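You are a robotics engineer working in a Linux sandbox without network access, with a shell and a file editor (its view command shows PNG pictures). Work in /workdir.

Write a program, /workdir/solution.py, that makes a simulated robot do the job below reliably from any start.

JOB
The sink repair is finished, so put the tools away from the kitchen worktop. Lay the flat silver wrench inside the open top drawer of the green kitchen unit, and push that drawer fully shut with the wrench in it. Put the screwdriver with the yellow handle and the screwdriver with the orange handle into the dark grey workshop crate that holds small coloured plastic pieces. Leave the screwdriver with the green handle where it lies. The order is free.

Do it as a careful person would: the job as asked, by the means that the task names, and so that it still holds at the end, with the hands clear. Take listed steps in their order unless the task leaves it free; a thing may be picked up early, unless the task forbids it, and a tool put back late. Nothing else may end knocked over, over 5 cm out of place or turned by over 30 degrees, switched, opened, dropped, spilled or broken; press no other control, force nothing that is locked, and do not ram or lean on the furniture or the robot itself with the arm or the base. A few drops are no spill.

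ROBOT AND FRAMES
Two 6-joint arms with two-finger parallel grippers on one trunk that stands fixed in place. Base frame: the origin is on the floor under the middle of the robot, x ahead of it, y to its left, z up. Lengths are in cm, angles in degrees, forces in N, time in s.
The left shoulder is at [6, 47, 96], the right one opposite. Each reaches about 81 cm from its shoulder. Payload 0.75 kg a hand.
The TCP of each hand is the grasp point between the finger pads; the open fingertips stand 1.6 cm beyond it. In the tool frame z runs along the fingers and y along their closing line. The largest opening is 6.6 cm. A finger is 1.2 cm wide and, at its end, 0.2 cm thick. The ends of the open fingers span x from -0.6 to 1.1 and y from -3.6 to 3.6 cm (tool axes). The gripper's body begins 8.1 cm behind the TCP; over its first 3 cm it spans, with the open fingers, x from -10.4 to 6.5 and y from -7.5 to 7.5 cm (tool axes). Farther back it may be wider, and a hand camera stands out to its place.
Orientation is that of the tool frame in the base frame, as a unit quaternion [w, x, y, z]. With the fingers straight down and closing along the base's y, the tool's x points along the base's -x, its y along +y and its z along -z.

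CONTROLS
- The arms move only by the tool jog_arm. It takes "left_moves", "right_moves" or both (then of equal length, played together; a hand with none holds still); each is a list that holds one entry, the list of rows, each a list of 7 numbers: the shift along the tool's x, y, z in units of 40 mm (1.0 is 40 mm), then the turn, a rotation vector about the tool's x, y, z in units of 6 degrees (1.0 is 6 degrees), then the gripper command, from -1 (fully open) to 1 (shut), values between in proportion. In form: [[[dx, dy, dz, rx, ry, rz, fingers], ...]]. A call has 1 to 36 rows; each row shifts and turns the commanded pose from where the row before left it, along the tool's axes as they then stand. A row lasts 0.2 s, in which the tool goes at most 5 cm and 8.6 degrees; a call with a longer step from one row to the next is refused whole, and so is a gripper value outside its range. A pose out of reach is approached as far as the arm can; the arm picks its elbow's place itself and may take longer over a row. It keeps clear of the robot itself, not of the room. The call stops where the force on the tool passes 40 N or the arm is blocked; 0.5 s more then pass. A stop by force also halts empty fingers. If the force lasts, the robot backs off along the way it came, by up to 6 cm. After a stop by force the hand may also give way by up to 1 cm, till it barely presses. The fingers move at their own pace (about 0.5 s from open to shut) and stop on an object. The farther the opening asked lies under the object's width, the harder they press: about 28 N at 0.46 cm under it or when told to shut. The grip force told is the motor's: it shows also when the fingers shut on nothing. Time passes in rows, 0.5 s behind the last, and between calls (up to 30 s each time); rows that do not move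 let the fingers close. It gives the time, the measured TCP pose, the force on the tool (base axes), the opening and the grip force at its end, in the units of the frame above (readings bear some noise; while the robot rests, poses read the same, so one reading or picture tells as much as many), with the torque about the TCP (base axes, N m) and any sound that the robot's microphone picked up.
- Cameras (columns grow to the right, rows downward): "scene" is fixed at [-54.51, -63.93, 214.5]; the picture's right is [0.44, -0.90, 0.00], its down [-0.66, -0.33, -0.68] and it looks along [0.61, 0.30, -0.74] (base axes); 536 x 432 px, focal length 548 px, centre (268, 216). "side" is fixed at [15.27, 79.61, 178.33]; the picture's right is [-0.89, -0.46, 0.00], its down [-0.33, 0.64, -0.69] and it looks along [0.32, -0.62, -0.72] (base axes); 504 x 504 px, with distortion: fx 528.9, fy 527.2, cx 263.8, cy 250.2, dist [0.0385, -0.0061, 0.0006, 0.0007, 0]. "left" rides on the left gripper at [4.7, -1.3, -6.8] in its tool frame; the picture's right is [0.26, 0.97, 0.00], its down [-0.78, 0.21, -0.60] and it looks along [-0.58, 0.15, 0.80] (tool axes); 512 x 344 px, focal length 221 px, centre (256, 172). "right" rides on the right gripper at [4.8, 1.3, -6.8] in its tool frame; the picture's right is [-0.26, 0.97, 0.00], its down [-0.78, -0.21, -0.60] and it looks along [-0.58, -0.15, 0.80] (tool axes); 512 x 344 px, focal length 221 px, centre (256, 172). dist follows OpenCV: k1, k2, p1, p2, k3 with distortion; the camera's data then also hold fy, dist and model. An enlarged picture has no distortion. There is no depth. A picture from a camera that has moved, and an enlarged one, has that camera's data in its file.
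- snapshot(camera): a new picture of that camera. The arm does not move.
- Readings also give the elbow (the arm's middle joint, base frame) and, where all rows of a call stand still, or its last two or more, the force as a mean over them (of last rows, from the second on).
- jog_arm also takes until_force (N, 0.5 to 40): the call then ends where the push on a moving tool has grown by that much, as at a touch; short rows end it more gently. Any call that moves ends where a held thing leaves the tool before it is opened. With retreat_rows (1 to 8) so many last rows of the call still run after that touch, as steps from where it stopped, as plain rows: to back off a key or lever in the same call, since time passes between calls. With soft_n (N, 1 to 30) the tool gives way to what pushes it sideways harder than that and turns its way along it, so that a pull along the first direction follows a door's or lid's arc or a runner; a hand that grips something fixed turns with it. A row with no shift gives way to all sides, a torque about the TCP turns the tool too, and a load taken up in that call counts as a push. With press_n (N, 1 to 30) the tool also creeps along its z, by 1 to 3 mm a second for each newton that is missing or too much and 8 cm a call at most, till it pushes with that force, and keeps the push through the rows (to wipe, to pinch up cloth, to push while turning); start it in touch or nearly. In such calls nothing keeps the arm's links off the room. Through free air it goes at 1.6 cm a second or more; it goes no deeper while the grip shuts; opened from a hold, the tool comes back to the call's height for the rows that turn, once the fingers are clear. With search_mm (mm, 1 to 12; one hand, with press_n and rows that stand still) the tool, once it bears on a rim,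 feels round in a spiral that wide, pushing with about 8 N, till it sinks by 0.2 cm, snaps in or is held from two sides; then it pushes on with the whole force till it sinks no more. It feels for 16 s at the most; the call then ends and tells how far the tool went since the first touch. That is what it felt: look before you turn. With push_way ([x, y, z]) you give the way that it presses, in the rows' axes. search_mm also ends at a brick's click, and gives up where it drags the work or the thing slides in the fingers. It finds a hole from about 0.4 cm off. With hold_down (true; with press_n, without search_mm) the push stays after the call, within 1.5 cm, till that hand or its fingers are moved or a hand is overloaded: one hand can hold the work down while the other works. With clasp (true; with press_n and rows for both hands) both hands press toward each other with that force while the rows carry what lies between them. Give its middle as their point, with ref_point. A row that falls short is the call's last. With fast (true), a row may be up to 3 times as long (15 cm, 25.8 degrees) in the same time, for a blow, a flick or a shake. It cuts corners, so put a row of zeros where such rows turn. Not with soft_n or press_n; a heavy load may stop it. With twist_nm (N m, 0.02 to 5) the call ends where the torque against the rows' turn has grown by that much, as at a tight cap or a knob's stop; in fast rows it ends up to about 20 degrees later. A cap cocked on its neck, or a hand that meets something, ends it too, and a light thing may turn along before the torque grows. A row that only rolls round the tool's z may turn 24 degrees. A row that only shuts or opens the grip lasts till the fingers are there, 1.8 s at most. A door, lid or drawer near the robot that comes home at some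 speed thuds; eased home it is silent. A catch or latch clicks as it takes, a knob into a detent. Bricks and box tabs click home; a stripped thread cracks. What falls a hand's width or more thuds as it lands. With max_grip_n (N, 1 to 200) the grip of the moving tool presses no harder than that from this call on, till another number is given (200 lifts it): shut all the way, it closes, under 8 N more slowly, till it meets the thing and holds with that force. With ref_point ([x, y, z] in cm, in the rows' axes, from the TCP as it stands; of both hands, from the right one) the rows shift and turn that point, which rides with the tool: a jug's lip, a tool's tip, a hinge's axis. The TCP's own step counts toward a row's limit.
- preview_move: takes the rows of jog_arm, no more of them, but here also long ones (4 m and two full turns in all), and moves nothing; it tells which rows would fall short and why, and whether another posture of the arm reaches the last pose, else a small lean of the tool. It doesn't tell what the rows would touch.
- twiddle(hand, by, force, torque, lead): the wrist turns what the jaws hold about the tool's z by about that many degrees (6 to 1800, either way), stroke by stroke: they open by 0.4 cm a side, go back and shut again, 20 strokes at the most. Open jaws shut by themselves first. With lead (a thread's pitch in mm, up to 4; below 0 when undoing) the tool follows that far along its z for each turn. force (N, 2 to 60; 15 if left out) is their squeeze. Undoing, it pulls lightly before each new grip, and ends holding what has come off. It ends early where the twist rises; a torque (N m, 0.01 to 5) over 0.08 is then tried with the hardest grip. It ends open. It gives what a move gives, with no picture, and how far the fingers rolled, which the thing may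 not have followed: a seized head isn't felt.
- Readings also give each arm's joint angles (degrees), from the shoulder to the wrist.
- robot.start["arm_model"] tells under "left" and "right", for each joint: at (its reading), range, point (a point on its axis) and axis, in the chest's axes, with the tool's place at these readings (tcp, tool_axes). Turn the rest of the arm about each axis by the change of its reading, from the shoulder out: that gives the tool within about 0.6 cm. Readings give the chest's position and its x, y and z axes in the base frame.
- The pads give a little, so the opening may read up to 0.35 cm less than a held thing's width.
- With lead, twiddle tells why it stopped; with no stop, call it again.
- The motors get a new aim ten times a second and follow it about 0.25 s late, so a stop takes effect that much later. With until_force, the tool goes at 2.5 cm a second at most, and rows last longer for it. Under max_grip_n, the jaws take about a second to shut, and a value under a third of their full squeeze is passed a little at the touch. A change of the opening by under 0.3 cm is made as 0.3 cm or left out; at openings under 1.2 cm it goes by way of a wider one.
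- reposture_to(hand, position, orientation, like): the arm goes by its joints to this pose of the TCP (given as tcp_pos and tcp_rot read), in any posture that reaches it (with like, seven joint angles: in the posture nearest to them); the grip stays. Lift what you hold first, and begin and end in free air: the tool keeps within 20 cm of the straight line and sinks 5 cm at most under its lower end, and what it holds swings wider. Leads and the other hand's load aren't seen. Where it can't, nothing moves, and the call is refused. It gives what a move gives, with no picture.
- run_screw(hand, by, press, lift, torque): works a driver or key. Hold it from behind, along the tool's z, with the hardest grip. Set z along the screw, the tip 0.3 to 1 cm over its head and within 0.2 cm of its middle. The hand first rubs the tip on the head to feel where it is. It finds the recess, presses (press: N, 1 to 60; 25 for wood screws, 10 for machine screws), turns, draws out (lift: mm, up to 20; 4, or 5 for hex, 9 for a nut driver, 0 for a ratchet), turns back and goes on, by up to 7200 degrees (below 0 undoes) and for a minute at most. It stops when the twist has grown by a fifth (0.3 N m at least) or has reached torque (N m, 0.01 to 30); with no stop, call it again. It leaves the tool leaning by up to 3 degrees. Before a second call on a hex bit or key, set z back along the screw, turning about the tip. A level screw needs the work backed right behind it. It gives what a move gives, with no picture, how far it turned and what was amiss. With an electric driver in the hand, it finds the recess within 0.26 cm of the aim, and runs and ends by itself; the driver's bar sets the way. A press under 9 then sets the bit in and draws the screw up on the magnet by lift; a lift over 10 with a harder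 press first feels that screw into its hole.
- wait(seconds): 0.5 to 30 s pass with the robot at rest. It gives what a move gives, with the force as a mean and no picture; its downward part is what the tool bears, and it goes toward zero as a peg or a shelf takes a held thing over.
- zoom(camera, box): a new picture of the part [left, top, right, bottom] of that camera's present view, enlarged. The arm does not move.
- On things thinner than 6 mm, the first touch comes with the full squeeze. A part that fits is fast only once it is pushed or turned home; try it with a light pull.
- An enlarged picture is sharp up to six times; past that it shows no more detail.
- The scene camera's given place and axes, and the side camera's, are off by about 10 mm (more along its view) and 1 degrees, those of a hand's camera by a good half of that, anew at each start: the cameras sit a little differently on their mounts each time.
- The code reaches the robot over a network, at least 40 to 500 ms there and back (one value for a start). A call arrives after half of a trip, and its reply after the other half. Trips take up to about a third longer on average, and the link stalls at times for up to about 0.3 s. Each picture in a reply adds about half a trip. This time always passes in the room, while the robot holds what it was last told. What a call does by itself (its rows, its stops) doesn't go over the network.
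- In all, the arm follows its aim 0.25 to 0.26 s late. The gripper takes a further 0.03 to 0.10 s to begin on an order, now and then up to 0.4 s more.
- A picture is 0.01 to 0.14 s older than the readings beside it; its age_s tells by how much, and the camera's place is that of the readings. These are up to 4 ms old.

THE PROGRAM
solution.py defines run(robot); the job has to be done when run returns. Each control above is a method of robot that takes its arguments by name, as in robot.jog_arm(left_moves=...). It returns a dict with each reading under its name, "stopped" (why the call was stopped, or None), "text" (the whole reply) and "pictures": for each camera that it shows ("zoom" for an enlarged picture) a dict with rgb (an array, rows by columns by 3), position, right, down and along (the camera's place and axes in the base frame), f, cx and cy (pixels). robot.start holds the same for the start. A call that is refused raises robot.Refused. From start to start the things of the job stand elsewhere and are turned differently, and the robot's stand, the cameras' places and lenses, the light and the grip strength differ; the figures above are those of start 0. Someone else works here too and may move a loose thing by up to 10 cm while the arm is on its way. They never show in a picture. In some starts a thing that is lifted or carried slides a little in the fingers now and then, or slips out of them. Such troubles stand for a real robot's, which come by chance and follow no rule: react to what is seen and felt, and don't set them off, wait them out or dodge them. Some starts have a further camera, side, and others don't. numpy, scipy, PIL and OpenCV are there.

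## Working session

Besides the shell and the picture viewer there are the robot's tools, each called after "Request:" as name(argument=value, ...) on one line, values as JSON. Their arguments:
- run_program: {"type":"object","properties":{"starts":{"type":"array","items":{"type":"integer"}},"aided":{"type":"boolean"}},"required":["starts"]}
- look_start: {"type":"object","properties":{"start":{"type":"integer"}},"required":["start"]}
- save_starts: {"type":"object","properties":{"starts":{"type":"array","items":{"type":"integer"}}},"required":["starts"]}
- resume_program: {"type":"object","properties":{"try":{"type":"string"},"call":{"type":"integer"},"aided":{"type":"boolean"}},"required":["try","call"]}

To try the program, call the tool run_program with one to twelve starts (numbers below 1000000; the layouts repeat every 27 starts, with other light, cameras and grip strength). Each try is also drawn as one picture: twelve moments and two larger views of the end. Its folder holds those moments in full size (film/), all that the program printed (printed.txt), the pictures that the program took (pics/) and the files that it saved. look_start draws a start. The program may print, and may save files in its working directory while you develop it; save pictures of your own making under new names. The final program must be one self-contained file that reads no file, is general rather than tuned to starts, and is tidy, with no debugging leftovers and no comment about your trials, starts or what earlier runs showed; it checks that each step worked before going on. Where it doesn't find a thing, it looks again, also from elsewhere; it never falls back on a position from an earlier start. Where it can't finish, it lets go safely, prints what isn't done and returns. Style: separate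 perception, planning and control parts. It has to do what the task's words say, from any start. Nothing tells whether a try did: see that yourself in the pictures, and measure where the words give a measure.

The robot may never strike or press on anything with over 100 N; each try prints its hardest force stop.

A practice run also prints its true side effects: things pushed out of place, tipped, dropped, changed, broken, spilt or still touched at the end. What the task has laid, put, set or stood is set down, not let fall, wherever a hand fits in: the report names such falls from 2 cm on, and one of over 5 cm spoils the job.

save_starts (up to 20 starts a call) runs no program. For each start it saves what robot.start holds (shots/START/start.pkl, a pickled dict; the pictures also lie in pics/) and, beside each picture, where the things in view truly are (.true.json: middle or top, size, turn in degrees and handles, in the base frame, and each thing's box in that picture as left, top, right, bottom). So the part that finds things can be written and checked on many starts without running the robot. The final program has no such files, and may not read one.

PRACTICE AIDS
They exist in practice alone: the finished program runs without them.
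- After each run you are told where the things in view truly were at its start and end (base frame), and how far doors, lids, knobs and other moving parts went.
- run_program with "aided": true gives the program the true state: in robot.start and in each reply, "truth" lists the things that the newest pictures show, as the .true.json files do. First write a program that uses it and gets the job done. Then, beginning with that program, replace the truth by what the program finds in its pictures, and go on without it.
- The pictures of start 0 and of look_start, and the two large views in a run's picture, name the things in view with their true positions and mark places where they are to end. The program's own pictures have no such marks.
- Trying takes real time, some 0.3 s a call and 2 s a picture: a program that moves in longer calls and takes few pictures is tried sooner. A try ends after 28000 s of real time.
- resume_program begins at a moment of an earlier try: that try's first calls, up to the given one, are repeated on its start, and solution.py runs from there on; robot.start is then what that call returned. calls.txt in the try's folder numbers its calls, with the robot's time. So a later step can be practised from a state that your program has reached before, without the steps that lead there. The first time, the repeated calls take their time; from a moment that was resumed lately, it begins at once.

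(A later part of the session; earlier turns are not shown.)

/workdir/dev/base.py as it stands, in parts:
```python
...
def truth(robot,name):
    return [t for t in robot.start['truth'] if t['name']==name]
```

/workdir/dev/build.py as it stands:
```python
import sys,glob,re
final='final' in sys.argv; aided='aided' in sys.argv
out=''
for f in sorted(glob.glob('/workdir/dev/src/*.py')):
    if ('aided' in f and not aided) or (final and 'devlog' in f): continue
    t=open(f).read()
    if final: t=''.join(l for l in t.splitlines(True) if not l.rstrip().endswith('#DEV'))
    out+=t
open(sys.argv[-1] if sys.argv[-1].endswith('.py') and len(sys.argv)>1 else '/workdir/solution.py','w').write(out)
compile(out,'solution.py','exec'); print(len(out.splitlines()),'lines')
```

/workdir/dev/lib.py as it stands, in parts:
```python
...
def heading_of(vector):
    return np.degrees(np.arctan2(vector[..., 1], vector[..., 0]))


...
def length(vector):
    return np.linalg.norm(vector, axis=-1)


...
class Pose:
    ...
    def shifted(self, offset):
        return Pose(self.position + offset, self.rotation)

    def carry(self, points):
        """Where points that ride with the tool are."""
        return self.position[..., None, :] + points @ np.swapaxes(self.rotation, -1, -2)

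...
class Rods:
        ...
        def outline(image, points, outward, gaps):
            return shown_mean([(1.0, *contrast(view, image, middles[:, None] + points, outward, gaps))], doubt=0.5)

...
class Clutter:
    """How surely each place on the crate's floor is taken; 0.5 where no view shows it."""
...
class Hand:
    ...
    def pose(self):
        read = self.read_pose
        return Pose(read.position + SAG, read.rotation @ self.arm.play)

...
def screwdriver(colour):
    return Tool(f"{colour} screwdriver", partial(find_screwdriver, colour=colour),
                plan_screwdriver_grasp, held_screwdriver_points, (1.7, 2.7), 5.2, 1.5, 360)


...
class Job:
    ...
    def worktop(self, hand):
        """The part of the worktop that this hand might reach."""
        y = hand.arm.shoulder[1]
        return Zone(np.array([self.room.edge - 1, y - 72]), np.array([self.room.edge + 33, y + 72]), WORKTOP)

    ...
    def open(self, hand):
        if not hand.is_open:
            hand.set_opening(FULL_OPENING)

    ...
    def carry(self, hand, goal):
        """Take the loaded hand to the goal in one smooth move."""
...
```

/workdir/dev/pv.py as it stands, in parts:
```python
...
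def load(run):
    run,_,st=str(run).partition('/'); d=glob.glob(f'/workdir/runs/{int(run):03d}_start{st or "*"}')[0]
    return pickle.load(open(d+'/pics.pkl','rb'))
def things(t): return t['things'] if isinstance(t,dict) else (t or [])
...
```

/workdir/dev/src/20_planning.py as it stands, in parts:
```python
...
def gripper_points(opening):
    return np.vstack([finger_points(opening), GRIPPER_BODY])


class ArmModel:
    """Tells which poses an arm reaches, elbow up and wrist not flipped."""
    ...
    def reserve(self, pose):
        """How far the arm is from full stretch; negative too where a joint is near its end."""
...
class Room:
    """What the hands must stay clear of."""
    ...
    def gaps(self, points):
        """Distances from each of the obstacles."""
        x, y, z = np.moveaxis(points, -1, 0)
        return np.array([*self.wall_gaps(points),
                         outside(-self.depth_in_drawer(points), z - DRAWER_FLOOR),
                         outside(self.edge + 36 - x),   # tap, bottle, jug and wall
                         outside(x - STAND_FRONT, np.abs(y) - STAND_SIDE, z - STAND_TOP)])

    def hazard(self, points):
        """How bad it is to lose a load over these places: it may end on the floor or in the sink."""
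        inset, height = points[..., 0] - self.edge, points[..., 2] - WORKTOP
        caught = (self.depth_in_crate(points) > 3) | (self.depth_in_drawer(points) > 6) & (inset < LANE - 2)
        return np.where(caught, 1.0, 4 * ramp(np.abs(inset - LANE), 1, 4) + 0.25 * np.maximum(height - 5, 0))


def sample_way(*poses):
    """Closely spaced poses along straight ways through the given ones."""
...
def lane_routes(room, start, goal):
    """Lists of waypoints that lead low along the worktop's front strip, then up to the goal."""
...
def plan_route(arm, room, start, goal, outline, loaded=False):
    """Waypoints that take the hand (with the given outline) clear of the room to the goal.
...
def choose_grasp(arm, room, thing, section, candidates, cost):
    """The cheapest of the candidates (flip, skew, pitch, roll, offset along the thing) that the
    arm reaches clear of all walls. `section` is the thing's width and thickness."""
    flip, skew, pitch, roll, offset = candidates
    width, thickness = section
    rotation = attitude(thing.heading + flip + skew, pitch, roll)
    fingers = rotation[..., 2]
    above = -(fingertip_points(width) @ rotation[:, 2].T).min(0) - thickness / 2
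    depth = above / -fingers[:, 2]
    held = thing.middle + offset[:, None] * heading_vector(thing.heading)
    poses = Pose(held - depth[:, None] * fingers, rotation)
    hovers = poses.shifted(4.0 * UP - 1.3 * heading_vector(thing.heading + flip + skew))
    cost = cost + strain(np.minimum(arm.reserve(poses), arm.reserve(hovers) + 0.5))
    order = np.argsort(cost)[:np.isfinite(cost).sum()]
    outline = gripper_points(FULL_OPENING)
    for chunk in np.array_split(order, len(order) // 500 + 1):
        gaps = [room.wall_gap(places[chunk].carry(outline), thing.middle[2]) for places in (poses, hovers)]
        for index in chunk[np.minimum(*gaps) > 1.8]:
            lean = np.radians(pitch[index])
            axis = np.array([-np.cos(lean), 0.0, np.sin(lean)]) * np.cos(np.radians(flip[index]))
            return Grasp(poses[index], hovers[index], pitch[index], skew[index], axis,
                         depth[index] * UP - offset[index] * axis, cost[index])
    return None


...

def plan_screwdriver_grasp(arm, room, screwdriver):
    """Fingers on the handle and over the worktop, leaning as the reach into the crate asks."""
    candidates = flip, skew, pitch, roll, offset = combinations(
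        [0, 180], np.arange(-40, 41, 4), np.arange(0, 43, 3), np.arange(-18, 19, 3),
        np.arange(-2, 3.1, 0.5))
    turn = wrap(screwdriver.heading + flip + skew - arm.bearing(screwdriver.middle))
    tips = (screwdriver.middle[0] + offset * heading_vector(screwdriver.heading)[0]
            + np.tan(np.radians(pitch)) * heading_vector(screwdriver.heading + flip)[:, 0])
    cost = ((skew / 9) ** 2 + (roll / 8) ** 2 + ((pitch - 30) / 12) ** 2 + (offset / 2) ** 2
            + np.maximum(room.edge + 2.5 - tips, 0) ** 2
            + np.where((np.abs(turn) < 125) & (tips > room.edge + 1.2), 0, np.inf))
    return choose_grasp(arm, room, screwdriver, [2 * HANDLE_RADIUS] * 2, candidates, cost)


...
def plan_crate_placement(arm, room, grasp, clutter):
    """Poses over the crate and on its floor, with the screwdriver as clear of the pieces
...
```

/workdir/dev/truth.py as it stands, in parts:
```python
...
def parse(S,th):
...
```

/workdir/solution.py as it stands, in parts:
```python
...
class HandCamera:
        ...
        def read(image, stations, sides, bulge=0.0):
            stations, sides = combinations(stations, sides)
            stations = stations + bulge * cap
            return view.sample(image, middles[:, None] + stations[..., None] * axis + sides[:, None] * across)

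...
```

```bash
        self.laid.add(tool)
        spot = Thing(hand.pose.carry(grasp.middle[None])[0], heading_of(hand.pose.rotation @ grasp.axis))
        hand.rise(3.0)
        hand.move(entry, pace=2.0, within=2.0)
        LOG.tag = 'check ' + tool.name  #DEV
        floor = DRAWER_FLOOR if tool is WRENCH else CRATE_FLOOR + 0.5
        seen = tool.find(self.glance(hand), Zone.around(spot.middle, 4.0, floor, spot.heading))
        LOG('check', spot, seen, LOG.best)  #DEV
        if seen is None and not self.is_in_place(tool, self.locate(hand, tool, spot)):
            self.laid.discard(tool)
            raise Setback(f"the {tool.name} did not stay in its place")

    def settle(self, hand, tool, thing, slack):
        """A tool that fell into its place is taken up again and set down properly."""
        if tool in self.laid:
            return
        self.fallen.add(tool)
        grasp = self.approach(hand, tool, thing)
        self.take(hand, tool, grasp, slack)
        self.put(hand, tool, grasp.hover, grasp.pose, slack + 0.6)

    def recover(self, hand):
        """Get the hand free and empty after a setback; a load goes back where it lay."""
        try:
            if hand.held_width is not None:
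                rest = self.loads[hand][1].pose
                self.carry(hand, rest.shifted(3 * UP))
                self.lay(hand, rest, 0.5)
            if self.room.gaps(hand.pose.carry(gripper_points(hand.opening))).min() < 3:
                hand.set_opening(min(hand.opening + 1.0, FULL_OPENING))
                hand.rise(4.0)
        except Setback as setback:
            print(f"While clearing the {hand.side} hand: {setback}.")

    # ---- the steps

    def is_in_place(self, tool, thing):
        return thing.middle[2] < WORKTOP if tool is WRENCH else self.room.depth_in_crate(thing.middle) > 0

    def stow_wrench(self):
        hand = self.right
        if self.room.drawer is None:
            self.survey_drawer()
        wrench = self.locate(hand, WRENCH)
        if self.is_in_place(WRENCH, wrench):
            return self.settle(hand, WRENCH, wrench, 0.0)
        grasp = self.approach(hand, WRENCH, wrench)
        top, rest = plan_drawer_placement(hand.arm, self.room, grasp)
        self.take(hand, WRENCH, grasp)
        self.carry(hand, top)
        self.put(hand, WRENCH, top, rest, 1.0)

    def shut_drawer(self):
        hand, room = self.right, self.room
        above, before, home = plan_drawer_push(hand.arm, room)
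        self.travel(hand, above)
        hand.set_opening(0.0)
        hand.move(before, pace=2.0)
        clicks = self.link.clicks
        try:
            hand.follow([home.shifted(-3 * AHEAD)], pace=0.7)
            for force in (7, 14, 22, 30):
                hand.press(AHEAD, force, most=max(home.position[0] - hand.pose.position[0], 0) + 2.5)
                gap = home.position[0] - hand.pose.position[0]
                LOG('pushed', force, gap, self.link.clicks - clicks)  #DEV
                if gap < 1.5 and self.link.clicks > clicks:
                    break
        finally:
            hand.move(hand.pose.shifted(-min(14.0, hand.pose.position[0] - before.position[0]) * AHEAD), pace=2.0, within=2.0)
            hand.move(hand.pose.shifted(16 * UP), within=2.0)
        LOG.tag = 'shut'  #DEV
        view = self.look(hand, np.array([room.edge - 12, room.drawer.middle + 14, DRAWER_TOP]), 45.0)
        if gap > 1.5 or find_drawer(view, self.before_unit()) is not None:
            raise Setback("the drawer is still open")
        room.drawer = None

    def relay(self, tool, thing):
        """The right hand shifts the screwdriver along the worktop into the left one's reach."""
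        hand = self.right
        self.park(self.left)
        grasp = self.approach(hand, tool, self.locate(hand, tool, thing))
        rest = plan_relay(hand.arm, self.left.arm, self.room, grasp)
        LOG('relay', rest.position, heading_of(rest.rotation @ grasp.axis), 'roll', np.degrees(np.arcsin(rest.rotation[2, 1])))  #DEV
        self.take(hand, tool, grasp)
        self.carry(hand, rest.shifted(2.5 * UP))
        self.lay(hand, rest, 0.3)
        hand.rise(3.0)
        self.park(hand)
        return Thing(rest.carry(grasp.middle[None])[0], heading_of(rest.rotation @ grasp.axis))

    def stow_screwdriver(self, tool):
        hand, room = self.left, self.room
        self.park(self.right)
        self.park(hand)
        scene = self.overview()
        thing = self.locate(hand, tool, tool.find(scene, self.worktop(hand)))
        if self.is_in_place(tool, thing):
            return self.settle(hand, tool, thing, 1.5)
        grasp = tool.plan_grasp(hand.arm, room, thing)
        if (grasp is None or grasp.cost > 4.5) and thing.middle[1] < 8:
            thing = self.relay(tool, thing)
            scene = self.overview()
            thing = self.locate(hand, tool, thing)
        self.survey_crate([self.overview(), scene], tool, thing)
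        grasp = self.approach(hand, tool, thing)
        self.crate_has_moved()
        entry, rest = plan_crate_placement(hand.arm, room, grasp, self.clutter)
        self.take(hand, tool, grasp)
        self.carry(hand, entry)
        while self.crate_has_moved():
            entry, rest = plan_crate_placement(hand.arm, room, grasp, self.clutter)
            self.carry(hand, entry)
        self.put(hand, tool, entry, rest, PIECE_HEIGHT)

    def attempt(self, aim, step, tries=3):
        for _ in range(tries):
            try:
                LOG('=====', aim)  #DEV
                step()
                return True
            except Setback as setback:
                print(f"While trying to {aim}: {setback}.")
                LOG('SETBACK', setback)  #DEV
                for hand in (self.left, self.right):
                    self.recover(hand)
        print(f"Not done: {aim}.")
        return False


def run(robot):
    try: _run(robot)  #DEV
    finally: LOG.save()  #DEV
def _run(robot):  #DEV
    LOG.truth = robot.start.get('truth'); LOG.pic(robot.start, robot.start)  #DEV
    job = Job(robot)
    if not job.attempt("find the worktop", job.survey):
        return
    job.attempt("lay the wrench in the drawer", job.stow_wrench)
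    if WRENCH in job.laid | job.fallen:
        job.attempt("shut the drawer", job.shut_drawer)
    for colour in ("orange", "yellow"):
        job.attempt(f"put the {colour} screwdriver into the crate",
                    partial(job.stow_screwdriver, screwdriver(colour)))
    for hand in (job.left, job.right):
        job.attempt(f"take the {hand.side} hand clear", partial(job.park, hand))
    LOG.tag = 'end'; job.overview()  #DEV
E
sed -i 's/^from dataclasses import dataclass, replace/from contextlib import suppress\nfrom dataclasses import dataclass, replace/' dev/src/00_head.py
sed -i "s/s.truth = None; s.views = {}/s.truth = None; s.views = {}; s.best = 0./" dev/src/01_devlog.py
mv dev/src/15_aided.py dev/old_aided.py; python3 dev/build.py dev/lib.py
cat > dev/t_plan.py <<'E'
import sys,time,pickle,numpy as np
sys.path.insert(0,'/workdir/dev'); import truth, lib as S
np.set_printoptions(precision=0,suppress=True)
def desc(g):
    return 'None' if g is None else 'c%.1f p%d k%d r%d'%(g.cost,g.pitch,g.skew,np.degrees(np.arcsin(g.pose.rotation[2,1])))
def route(arm,room,tool,g,goal):
    t0=time.time(); st=g.pose.shifted(tool.lift*S.UP); r=S.plan_route(arm,room,st,goal,np.vstack([S.gripper_points(2.),tool.outline(g)]),True); T['route'].append(time.time()-t0)
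    w=S.sample_way(st,*r); return 'v%d h%d'%(len(r)-1,S.length(np.diff(w.position,axis=0))@room.hazard(w.position[1:]))
T={'route':[],'crate':[],'relay':[]}; sd=S.screwdriver('orange')
for n in map(int,sys.argv[1:]) if len(sys.argv)>1 else range(27):
    st=pickle.load(open(f'shots/{n}/start.pkl','rb')); o=truth.parse(S,truth.things(n)); o['crate'].middle[2]=91
    L,R=[S.ArmModel(st['arm_model'][k],np.array(st['chest position'])) for k in('left','right')]
    room=S.Room(o['edge']+.7,o['crate'],o['drawer']); out='%2d'%n
    try:
        g=S.plan_wrench_grasp(R,room,o['wrench']); top,rest=S.plan_drawer_placement(R,room,g); out+=' W '+desc(g)+' '+route(R,room,S.WRENCH,g,top)
    except S.Setback as e: out+=' W '+str(e)
    room.drawer=None
    for c in('orange','yellow'):
        try:
            th=o[c]; g=S.plan_screwdriver_grasp(L,room,th); out+=' | '+desc(g)
            if (g is None or g.cost>4.5) and th.middle[1]<8:
                gr=S.plan_screwdriver_grasp(R,room,th); t0=time.time(); p=S.plan_relay(R,L,room,gr); T['relay'].append(time.time()-t0)
                th=S.Thing(p.carry(gr.middle[None])[0],S.heading_of(p.rotation@gr.axis)); g=S.plan_screwdriver_grasp(L,room,th)
                out+=' R%.0f i%.1f y%.0f h%.0f r%.0f %s>'%(gr.cost,th.middle[0]-room.edge,th.middle[1],th.heading,np.degrees(np.arcsin(p.rotation[2,1])),route(R,room,sd,gr,p.shifted(2.5*S.UP)))+desc(g)
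            t0=time.time(); e,r=S.plan_crate_placement(L,room,g,S.Clutter()); T['crate'].append(time.time()-t0); out+=' C%.0f '%(float(S.LOG.lines[-1].split()[2])-21)+route(L,room,sd,g,e)
        except S.Setback as e: out+=' !'+str(e)
    print(out)
print({k:(round(np.mean(v),1),round(max(v),1)) for k,v in T.items() if v})
E
time python3 dev/t_plan.py
```

```text
1627 lines
 0 W c0.7 p21 k0 r0 v3 h28 | c0.5 p36 k0 r0 C4 v1 h133 | c10.2 p42 k-8 r-17 R1 i4.0 y0 h-10 r35 v1 h6>c3.3 p42 k-4 r-6 C2 v1 h89
 1 W c1.0 p15 k0 r0 v1 h28 | c0.3 p30 k0 r0 C1 v1 h94 | None R0 i4.0 y0 h-10 r35 v1 h3>c3.3 p42 k-4 r-6 C1 v1 h87
 2 W c0.8 p21 k0 r0 v0 h22 | c0.3 p33 k0 r0 C10 v1 h114 | None R3 i3.2 y0 h0 r35 v1 h9>c10.5 p42 k-8 r-17 C5 v1 h135
 3 W c6.8 p42 k10 r0 v0 h47 | c0.3 p33 k0 r0 C10 v1 h121 | None R3 i3.2 y-0 h0 r35 v1 h9>c10.5 p42 k-8 r-17 C5 v1 h118
 4 W c1.6 p15 k-5 r0 v0 h43 | c1.1 p36 k-4 r-3 C2 v1 h117 | None R0 i4.0 y0 h-10 r30 v1 h3>c1.1 p39 k-4 r-3 C1 v1 h97
 5 W c0.4 p12 k0 r0 v1 h26 | c0.3 p30 k0 r0 C1 v1 h94 | c10.2 p42 k-8 r-17 R1 i4.0 y-0 h-10 r35 v1 h6>c3.3 p42 k-4 r-6 C1 v1 h95
 6 W c2.1 p27 k5 r0 v3 h29 | c0.3 p30 k0 r0 C3 v1 h98 | c10.2 p42 k-8 r-17 R1 i4.0 y0 h-10 r35 v1 h6>c3.3 p42 k-4 r-6 C2 v1 h105
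 7 W c5.4 p42 k5 r0 v3 h87 | c0.3 p30 k0 r0 C2 v1 h90 | c4.8 p42 k-8 r-8 R0 i4.0 y-0 h-10 r25 v0 h6>c1.1 p39 k-4 r-3 C2 v1 h103
 8 W c0.2 p0 k0 r0 v3 h22 | c0.3 p30 k0 r0 C0 v1 h92 | c4.8 p42 k-8 r-8 R0 i4.0 y-0 h-10 r25 v0 h6>c1.1 p39 k-4 r-3 C1 v1 h80
 9 W c0.9 p21 k0 r0 v0 h38 | c0.3 p30 k0 r0 C1 v1 h85 | c10.6 p42 k-12 r-14 R1 i4.0 y0 h-10 r35 v1 h6>c3.3 p42 k-4 r-6 C1 v1 h108
10 W c2.2 p33 k0 r0 v3 h39 | c0.3 p30 k0 r0 C3 v1 h108 | c10.2 p42 k-8 r-17 R1 i4.0 y-0 h-10 r35 v1 h6>c3.3 p42 k-4 r-6 C2 v1 h116
11 W c2.4 p33 k5 r0 v0 h51 | c0.3 p30 k0 r0 C2 v3 h97 | c10.2 p42 k-8 r-17 R1 i4.0 y-0 h-10 r35 v1 h6>c3.3 p42 k-4 r-6 C1 v1 h107
12 W c0.3 p12 k0 r0 v0 h26 | c0.3 p30 k0 r0 C2 v1 h103 | c3.7 p42 k-8 r-5 C3 v1 h139
13 W c0.6 p18 k0 r0 v3 h30 | c0.3 p30 k0 r0 C1 v1 h90 | c10.2 p42 k-8 r-17 R1 i4.0 y-0 h-10 r35 v1 h6>c3.3 p42 k-4 r-6 C1 v1 h112
14 W c16.0 p42 k25 r2 v3 h49 | c0.3 p30 k0 r0 C6 v1 h101 | c10.2 p42 k-8 r-17 R1 i4.0 y-0 h-10 r35 v1 h6>c3.3 p42 k-4 r-6 C4 v1 h109
15 W c0.2 p3 k0 r0 v3 h23 | c2.6 p42 k4 r9 C1 v1 h107 | c4.8 p42 k-8 r-8 R0 i4.0 y0 h-10 r25 v0 h5>c1.1 p39 k-4 r-3 C1 v1 h88
16 W c0.7 p15 k0 r0 v1 h30 | c0.3 p30 k0 r0 !there is no place in the crate that the hand reaches | c10.2 p42 k-8 r-17 R1 i4.0 y0 h-10 r35 v1 h6>c3.3 p42 k-4 r-6 C12 v1 h116
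17 W c1.3 p9 k0 r0 v3 h22 | c0.3 p30 k0 r0 C5 v1 h86 | c10.2 p42 k-8 r-17 R1 i4.0 y0 h-10 r35 v1 h6>c3.3 p42 k-4 r-6 C3 v1 h106
18 W c0.6 p18 k0 r0 v3 h26 | c0.3 p30 k0 r0 C4 v3 h98 | c10.2 p42 k-8 r-17 R1 i4.0 y0 h-10 r35 v1 h6>c3.3 p42 k-4 r-6 C2 v1 h122
19 W c3.6 p42 k5 r0 v1 h56 | c0.3 p30 k0 r0 C12 v1 h94 | c3.7 p42 k-8 r-5 C11 v1 h133
20 W c2.1 p36 k0 r0 v0 h44 | c0.3 p33 k0 r0 C3 v1 h94 | None R3 i3.2 y0 h0 r35 v1 h9>c10.5 p42 k-8 r-17 C1 v1 h125
21 W c28.5 p42 k-35 r-6 v1 h76 | c0.3 p30 k0 r0 C2 v1 h93 | c10.2 p42 k-8 r-17 R1 i4.0 y0 h-10 r35 v1 h6>c3.3 p42 k-4 r-6 C2 v1 h113
22 W c7.9 p36 k10 r2 v3 h27 | c0.3 p30 k0 r0 C10 v1 h108 | c10.2 p42 k-8 r-17 R1 i4.0 y0 h-10 r35 v1 h6>c3.3 p42 k-4 r-6 C6 v1 h126
23 W c1.9 p33 k0 r0 v3 h36 | c0.3 p30 k0 r0 C5 v1 h95 | c1.2 p39 k-4 r-3 C7 v1 h133
24 W c0.3 p12 k0 r0 v1 h25 | c0.3 p30 k0 r0 C2 v1 h88 | c1.2 p39 k-4 r-3 C1 v1 h132
25 W c1.1 p24 k0 r0 v3 h27 | c0.3 p30 k0 r0 C3 v1 h106 | c1.2 p39 k-4 r-3 C4 v1 h119
26 W c1.7 p24 k0 r0 v1 h32 | c0.4 p30 k0 r3 C0 v1 h92 | c10.2 p42 k-8 r-17 R1 i4.0 y-0 h-10 r35 v1 h6>c3.3 p42 k-4 r-6 C1 v1 h98
{'route': (np.float64(0.1), 0.4), 'crate': (np.float64(2.5), 3.5), 'relay': (np.float64(5.1), 7.3)}
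real	4m46.047s
user	4m55.870s
sys	0m2.352s
```

```bash
cd /workdir && python3 - <<'E'
p='dev/src/20_planning.py'; t=open(p).read()
t=t.replace('''    flip, skew, pitch, roll, offset = candidates
    width, thickness = section
''','''    cost, flip, skew, pitch, roll, offset = np.array([cost, *candidates])[:, np.isfinite(cost)]
    width, thickness = section
    if not len(cost):
        return None
''')
t=t.replace('''def plan_screwdriver_grasp(arm, room, screwdriver):
    """Fingers on the handle and over the worktop, leaning as the reach into the crate asks."""''','''def plan_screwdriver_grasp(arm, room, screwdriver, lean=30):
    """Fingers on the handle and over the worktop. The more they lean, the farther the hand reaches."""''').replace("((pitch - 30) / 12) ** 2","((pitch - lean) / 12) ** 2")
open(p,'w').write(t)
E
python3 dev/build.py dev/lib.py; cat > dev/t_route.py <<'E'
import sys,time,pickle,numpy as np
sys.path.insert(0,'/workdir/dev'); import truth, lib as S
np.set_printoptions(precision=1,suppress=True,linewidth=200); sd=S.screwdriver('orange')
for n in map(int,sys.argv[1:]):
    st=pickle.load(open(f'shots/{n}/start.pkl','rb')); o=truth.parse(S,truth.things(n)); o['crate'].middle[2]=91
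    L,R=[S.ArmModel(st['arm_model'][k],np.array(st['chest position'])) for k in('left','right')]
    room=S.Room(o['edge']+.7,o['crate']); print(n,'edge',room.edge,o['crate'].middle,o['crate'].heading)
    g=S.plan_screwdriver_grasp(L,room,o['orange'])
    try: e,r=S.plan_crate_placement(L,room,g,S.Clutter())
    except S.Setback as x: print(x); continue
    s=g.pose.shifted(1.5*S.UP); out=np.vstack([S.gripper_points(2.),sd.outline(g)]); rt=S.plan_route(L,room,s,e,out,True)
    print('  ',s.position,*[p.position for p in rt],'hd',S.heading_of(e.rotation@g.axis))
    for v in S.lane_routes(room,s,e)[:18:3]:
        w=S.sample_way(s,*v,e); print('     ',v[1].position,'res %.1f'%L.reserve(w).min(),room.gaps(w.carry(out)).min((1,2))[[0,2]],'h%d'%(S.length(np.diff(w.position,axis=0))@room.hazard(w.position[1:])))
E
python3 dev/t_route.py 1 8 16 23
```

```text
1629 lines
1 edge 55.7 [73.4 39.9 91. ] 12.0
   [57.2 10.7 94.2] [ 59.4  17.7 109.1] [ 66.   38.8 109.1] hd -37.554426262052644
      [60.7 10.7 96. ] res -4.7 [2.9 1.5] h95
      [60.7 16.3 96. ] res -1.8 [1.1 1.5] h69
      [60.7 21.9 96. ] res 0.3 [0.  1.5] h48
      [60.7 27.6 96. ] res 0.3 [0.  1.5] h31
      [60.7 33.2 96. ] res 0.3 [0.  1.5] h32
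      [60.7 38.8 96. ] res 0.3 [0.  1.5] h35
8 edge 50.7 [70.4 43.6 91. ] 10.0
   [52.2 15.7 94.2] [ 55.1  22.5 109.1] [ 64.   42.8 109.1] hd -34.000529533354644
      [55.7 15.7 96. ] res 1.4 [2.5 1.5] h107
      [55.7 21.1 96. ] res 4.1 [1.1 1.5] h75
      [55.7 26.5 96. ] res 4.1 [0.  1.5] h48
      [55.7 31.9 96. ] res 4.1 [0.  1.5] h32
      [55.7 37.3 96. ] res 4.1 [0.  1.5] h34
      [55.7 42.8 96. ] res 4.1 [0.  1.5] h38
16 edge 55.7 [80.7 49.2 91. ] 1.0
there is no place in the crate that the hand reaches
23 edge 55.7 [78.4 49.4 91. ] -2.0
   [57.2 25.7 94.2] [ 60.8  30.8 109.2] [ 71.6  46.  109.2] hd -40.54757889163173
      [60.7 25.7 96. ] res 1.6 [2.1 1.5] h117
      [60.7 29.8 96. ] res 1.6 [1.1 1.5] h81
      [60.7 33.8 96. ] res 1.6 [0.  1.5] h66
      [60.7 37.9 96. ] res 1.6 [0.  1.5] h40
      [60.7 41.9 96. ] res 1.6 [0.  1.5] h38
      [60.7 46.  96. ] res 1.6 [0.  1.5] h37
```

```bash
cd /workdir; wc -l dev/src/*.py; cat dev/src/00_head.py dev/src/01_devlog.py dev/src/10_views.py
```

```text
  166 dev/src/00_head.py
   19 dev/src/01_devlog.py
  146 dev/src/10_views.py
  267 dev/src/12_finders.py
  471 dev/src/20_planning.py
  139 dev/src/30_control.py
  421 dev/src/40_job.py
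 1629 total
"""Put the tools away: the wrench into the drawer, two screwdrivers into the crate.

The file has four parts: perception (pictures to places), planning (places to hand poses),
control (hand poses to robot calls) and the job, which strings them together.
Lengths are in cm and angles in degrees, in the base frame unless said otherwise.
"""
from contextlib import suppress
from dataclasses import dataclass, replace
from functools import partial

import cv2
import numpy as np
from scipy import ndimage, optimize
from scipy.spatial.transform import Rotation

# Sizes of the furniture and the things.
WORKTOP = 91.0                  # height of the worktop
SLAB = 3.0                      # its thickness
LANE = 5.0                      # from its edge to the middle of the strip before the sink
DRAWER_TOP, DRAWER_FLOOR = 87.6, 76.8
DRAWER_WIDTH, PANEL = 60.0, 1.9  # width and thickness of the drawer's front
DRAWER_WALL = 3.5               # from the drawer's outside to its inside
PULL_HEIGHT, PULL_LENGTH = 80.5, 20.0
RECESS = 4.5                    # how far the shut front stands behind the worktop's edge
CRATE_SIZE, CRATE_RIM, CRATE_FLOOR = np.array([40.0, 30.0]), 103.1, 91.5
CRATE_TAPER, PIECE_HEIGHT = 0.5, 2.4
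WRENCH_LENGTH, WRENCH_WIDTH, WRENCH_HEAD, WRENCH_THICKNESS = 21.1, 1.35, 2.3, 0.6
HANDLE_LENGTH, HANDLE_RADIUS = 9.0, 1.08
COLLAR_LENGTH, COLLAR_RADIUS, SHAFT_LENGTH = 2.1, 0.85, 6.9

# Sizes of the robot.
FULL_OPENING, FINGERTIP = 6.6, 1.6
SAG = np.array([0.0, 0.0, -0.4])  # the loaded joints leave the hand this far from its reading
STAND_FRONT, STAND_SIDE, STAND_TOP = 18.0, 61.0, 84.0

UP = np.array([0.0, 0.0, 1.0])
AHEAD = np.array([1.0, 0.0, 0.0])


class Setback(Exception):
    """A step did not work out; the job may look again and retry."""


class OutOfReach(Setback):
    """No pose or way serves the purpose."""


class Dropped(Setback):
    """The held thing has left the fingers."""


def heading_vector(heading):
    """Level unit vector(s) pointing along a heading."""
    angle = np.radians(heading)
    return np.stack([np.cos(angle), np.sin(angle), np.zeros_like(angle)], axis=-1)


def heading_of(vector):
    return np.degrees(np.arctan2(vector[..., 1], vector[..., 0]))


def wrap(angle, period=360.0):
    return (angle + period / 2) % period - period / 2


def length(vector):
    return np.linalg.norm(vector, axis=-1)


def unit(vector):
    return vector / length(vector)[..., None]


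def combinations(*axes):
    """Every combination of the given values, as one flat array for each axis."""
    return [grid.ravel() for grid in np.meshgrid(*axes, indexing="ij")]


def box_points(xs, ys, zs):
    return np.stack(combinations(xs, ys, zs), axis=-1)


def box_corners(size, height, taper=0.0):
    """Of a box that stands on the origin: the top corners anticlockwise, then those under them."""
    signs = np.array([[1, -1], [1, 1], [-1, 1], [-1, -1]])
    half = np.array(size) / 2
    return np.block([[signs * half, np.full((4, 1), height)], [signs * (half - taper), np.zeros((4, 1))]])


def placed(points, middles, headings):
    """A thing's own points at each of a batch of places and headings."""
    along, across = heading_vector(headings)[:, None], heading_vector(headings + 90)[:, None]
    return middles[:, None] + points[:, :1] * along + points[:, 1:2] * across + points[:, 2:] * UP


CRATE_CORNERS = box_corners(CRATE_SIZE, CRATE_RIM - WORKTOP, CRATE_TAPER)


@dataclass
class Thing:
    """Something that lies level. A screwdriver's middle is that of its handle,
    and its heading points from the blade to the butt."""
    middle: np.ndarray
    heading: float
    score: float = 1.0

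    @property
    def axes(self):
        return Rotation.from_euler("z", self.heading, degrees=True).as_matrix()

    def to_world(self, points):
        return self.middle + points @ self.axes.T

    def to_own(self, points):
        return (points - self.middle) @ self.axes


@dataclass
class Drawer:
    front: float    # x of the front's outer face
    middle: float   # y of its middle


@dataclass
class Zone:
    """A level rectangle in which to look for a thing, and about which heading it has if known."""
    low: np.ndarray     # least x and y
    high: np.ndarray
    height: float
    heading: float = None

    @classmethod
    def around(cls, point, reach, height, heading=None):
        return cls(point[:2] - reach, point[:2] + reach, height, heading)

    def holds(self, points):
        return ((points[..., :2] >= self.low) & (points[..., :2] <= self.high)).all(-1)


@dataclass
class Pose:
    """Place and axes of a hand's TCP; both may hold a batch of poses."""
    position: np.ndarray
    rotation: np.ndarray

    def __getitem__(self, index):
        return Pose(self.position[index], self.rotation[index])

    def shifted(self, offset):
        return Pose(self.position + offset, self.rotation)

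    def carry(self, points):
        """Where points that ride with the tool are."""
        return self.position[..., None, :] + points @ np.swapaxes(self.rotation, -1, -2)

    def towards(self, goal, fractions):
        """Poses at these fractions of the straight way to the goal."""
        fractions = np.asarray(fractions, float)[:, None]
        turn = Rotation.from_matrix(self.rotation.T @ goal.rotation).as_rotvec()
        return Pose(self.position + fractions * (goal.position - self.position),
                    self.rotation @ Rotation.from_rotvec(fractions * turn).as_matrix())

    def distance(self, goal):
        """Length and angle of the way to the goal."""
        turn = Rotation.from_matrix(self.rotation.T @ goal.rotation).magnitude()
        return length(goal.position - self.position), np.degrees(turn)


import pickle, time  #DEV
class _Log:  #DEV
    def __init__(s): s.lines = []; s.pics = []; s.tag = ''; s.truth = None; s.views = {}; s.best = 0.  #DEV
    def __call__(s, *a):  #DEV
        with np.printoptions(precision=2, suppress=True, linewidth=200): s.lines.append(' '.join(('%.2f' % x) if isinstance(x, float) else str(x) for x in a))  #DEV
    def jog(s, side, rows, options, r):  #DEV
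        if 'truth' in r: s.truth = r['truth']  #DEV
        extra = [l for l in r['text'].split('\n') if not l.startswith(('left', 'right', 'chest', 'clock', 'stops so'))]  #DEV
        s('    jog', r['clock'], side[0], len(rows), {k: v for k, v in options.items() if k != 'push_way'} or '', r[side + '_tcp_pos'], 'F', r[side + '_contact_force'], 'w', r[side + '_width'], extra or '')  #DEV
    def pic(s, r, readings):  #DEV
        if 'truth' in r: s.truth = r['truth']  #DEV
        s.pics.append((s.tag, r['pictures'], r.get('truth'), {k: v for k, v in readings.items() if k not in ('pictures', 'text', 'truth', 'arm_model')})); return r  #DEV
    def view(s, v, hand):  #DEV
        s('  view', len(s.pics) - 1, s.tag, hand.side, 'play', Rotation.from_matrix(hand.arm.play).as_rotvec(degrees=True), 'mount', (v.position - hand.pose.position) @ hand.pose.rotation); s.views[len(s.pics) - 1] = (v.position, v.axes, np.packbits(v.hidden))  #DEV
    def save(s):  #DEV
        open('log.txt', 'w').write('\n'.join(s.lines) + '\n'); pickle.dump((s.pics, s.views), open('pics.pkl', 'wb'))  #DEV
LOG = _Log()  #DEV


# ======================================================================================
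# Perception: cameras
# ======================================================================================

@dataclass
class View:
    """A picture and the camera that took it; `hidden` marks the pixels that fingers cover."""
    rgb: np.ndarray
    position: np.ndarray
    axes: np.ndarray    # columns: right, down, along
    focal: float
    centre: np.ndarray
    hidden: np.ndarray

    @classmethod
    def of(cls, picture):
        axes = np.column_stack([picture[name] for name in ("right", "down", "along")])
        return cls(picture["rgb"], np.array(picture["position"], float),
                   Rotation.from_matrix(axes).as_matrix(), picture["f"],
                   np.array([picture["cx"], picture["cy"]]) - 0.5,
                   np.zeros(picture["rgb"].shape[:2], bool))

    def pixels(self, points):
        local = (points - self.position) @ self.axes
        return self.centre + self.focal * local[..., :2] / np.maximum(local[..., 2:], 0.01)

    def rays(self, pixels):
        flat = (pixels - self.centre) / self.focal
        return unit(np.concatenate([flat, np.ones_like(flat[..., :1])], axis=-1) @ self.axes.T)

    def sample(self, image, points):
        """The image's values where these points show, and whether they do show."""
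        column, row = np.moveaxis(self.pixels(points), -1, 0)
        shown = ndimage.map_coordinates(~self.hidden, [row, column], order=0)
        layers = [ndimage.map_coordinates(layer, [row, column], order=1)
                  for layer in np.moveaxis(np.atleast_3d(image), -1, 0)]
        return np.stack(layers, axis=-1).reshape(row.shape + image.shape[2:]), shown

    def without(self, crate):
        """This view with the crate hidden too."""
        if crate is None:
            return self
        corners = crate.to_world(box_corners(CRATE_SIZE + 5, CRATE_RIM - WORKTOP + 2))
        points = np.linspace(corners[:, None], corners, 8).reshape(-1, 3)
        points = points[(points - self.position) @ self.axes[:, 2] > 3]
        hidden = np.uint8(self.hidden)
        if len(points):
            cv2.fillConvexPoly(hidden, cv2.convexHull(np.int32(self.pixels(points))), 1)
        return replace(self, hidden=hidden > 0)


def straight_edges(view):
    """For each straight edge in the picture: the normal of its plane through the camera,
    the ray to its middle and its length in pixels."""
    grey = np.uint8(255 * (cv2.cvtColor(view.rgb, cv2.COLOR_RGB2GRAY) / 255) ** 0.7)
    found = cv2.createLineSegmentDetector(cv2.LSD_REFINE_STD, 0.8, 0.6, 1.2).detect(grey)[0]
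    ends = np.zeros((0, 2, 2)) if found is None else found.reshape(-1, 2, 2)
    keep = length(ends[:, 1] - ends[:, 0]) > 12
    for share in (0.25, 0.5, 0.75):
        column, row = (share * ends[:, 0] + (1 - share) * ends[:, 1]).T
        keep &= ndimage.map_coordinates(~view.hidden, [row, column], order=0)
    first, last = view.rays(ends[keep, 0]), view.rays(ends[keep, 1])
    return unit(np.cross(first, last)), unit(first + last), length(ends[keep, 1] - ends[keep, 0])


def levelling_turn(view, doubt):
    """The turn of the camera, of about `doubt` degrees, that lines the picture's straight
    edges up with the axes of the kitchen."""
    normals, middles, lengths = straight_edges(view)
    doubt = np.radians(doubt)
    leverage = np.sqrt(np.clip(1 - middles ** 2, 0.03, 1))
    noise, weight = np.radians(0.25) + 0.35 / lengths, np.minimum(lengths, 80)

    def merit(turns, tolerance):
        turned = normals @ np.swapaxes(Rotation.from_rotvec(turns).as_matrix(), -1, -2)
        misfit = np.abs(turned / leverage).min(-1)
        return (np.exp(-0.5 * (misfit / tolerance) ** 2) @ weight
                - 12 * np.sum(turns ** 2, axis=-1) / doubt ** 2)

    def refine(turn):
        for step in range(12):
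            turned = Rotation.from_rotvec(turn).apply(normals)
            axis = np.eye(3)[np.abs(turned / leverage).argmin(-1)] / leverage
            misfit, slope = np.sum(turned * axis, axis=-1), np.cross(turned, axis)
            tolerance = np.hypot(noise, doubt / 4 * 0.6 ** step)
            trust = np.exp(-0.5 * (misfit / tolerance / 1.5) ** 2) / tolerance ** 2
            turn = turn - np.linalg.solve((slope.T * trust) @ slope + np.eye(3) / doubt ** 2,
                                          slope.T @ (trust * misfit) + turn / doubt ** 2)
        return turn

    trials = np.stack(combinations(*[np.arange(-5, 6) * doubt / 2] * 3), axis=-1)
    order = np.argsort(-merit(trials, np.hypot(noise, doubt / 4)))
    turns = np.array([refine(turn) for turn in trials[order[:6]]])
    return Rotation.from_rotvec(turns[np.argmax(merit(turns, noise))]).as_matrix()


def finger_mask(brightness):
    """The dark patches that reach into a hand camera's picture from its sides and bottom."""
    dark = cv2.GaussianBlur(brightness, (0, 0), 1.0) < 0.45 * np.percentile(brightness, 85)
    labels, _ = ndimage.label(cv2.morphologyEx(np.uint8(dark), cv2.MORPH_OPEN, np.ones((3, 3))))
    rooted = np.concatenate([labels[-1], labels[:, 0], labels[:, -1]])
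    return np.isin(labels, rooted[rooted > 0])


class HandCamera:
    """Makes true views of a hand's pictures. What stays dark in all the pictures of the
    open hand is its fingers, and their tips tell how the camera sits on its mount."""

    TIPS = np.array([[0.3, -3.3, FINGERTIP], [0.3, 3.3, FINGERTIP]])

    def __init__(self, picture):
        self.brightest = picture["rgb"].max(-1)
        self.offset = np.zeros(3)   # of the camera from its given place, in tool axes

    def _calibrate(self, view, hand, fingers):
        pixels = np.argwhere(fingers)[:, ::-1]
        normal, target = 0.01 * np.eye(3), np.zeros(3)
        for tip in self.TIPS:
            expected, root = view.pixels(hand.carry(np.array([tip, tip + [0.0, 0.1 * tip[1], -1.0]])))
            near = pixels[length(pixels - expected) < 55]
            if not len(near):
                return
            ray = view.rays(near[np.argmax(near @ (expected - root))]) @ hand.rotation
            across = np.eye(3) - np.outer(ray, ray)
            normal += across
            target += across @ (tip - (view.position - hand.position) @ hand.rotation)
        offset = np.linalg.solve(normal, target)
        if length(offset) < 2.2:
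            self.offset = offset

    def view(self, picture, hand, play, crate):
        """The open hand's view, and the turn from the tool's axes as read (`hand`) to the true
        ones. The crate, which is not square to the kitchen, has no say in that."""
        view = View.of(picture)
        self.brightest = np.maximum(self.brightest, view.rgb.max(-1))
        fingers = finger_mask(self.brightest)
        self._calibrate(view, hand, fingers)
        mount = (view.position - hand.position) @ hand.rotation + self.offset
        view = replace(view, axes=hand.rotation @ play @ hand.rotation.T @ view.axes,
                       hidden=ndimage.binary_dilation(fingers, iterations=4))
        turn = levelling_turn(view.without(crate), 3.0)
        tool = turn @ hand.rotation @ play
        return (replace(view, position=hand.position + SAG + tool @ mount, axes=turn @ view.axes),
                hand.rotation.T @ tool)
```

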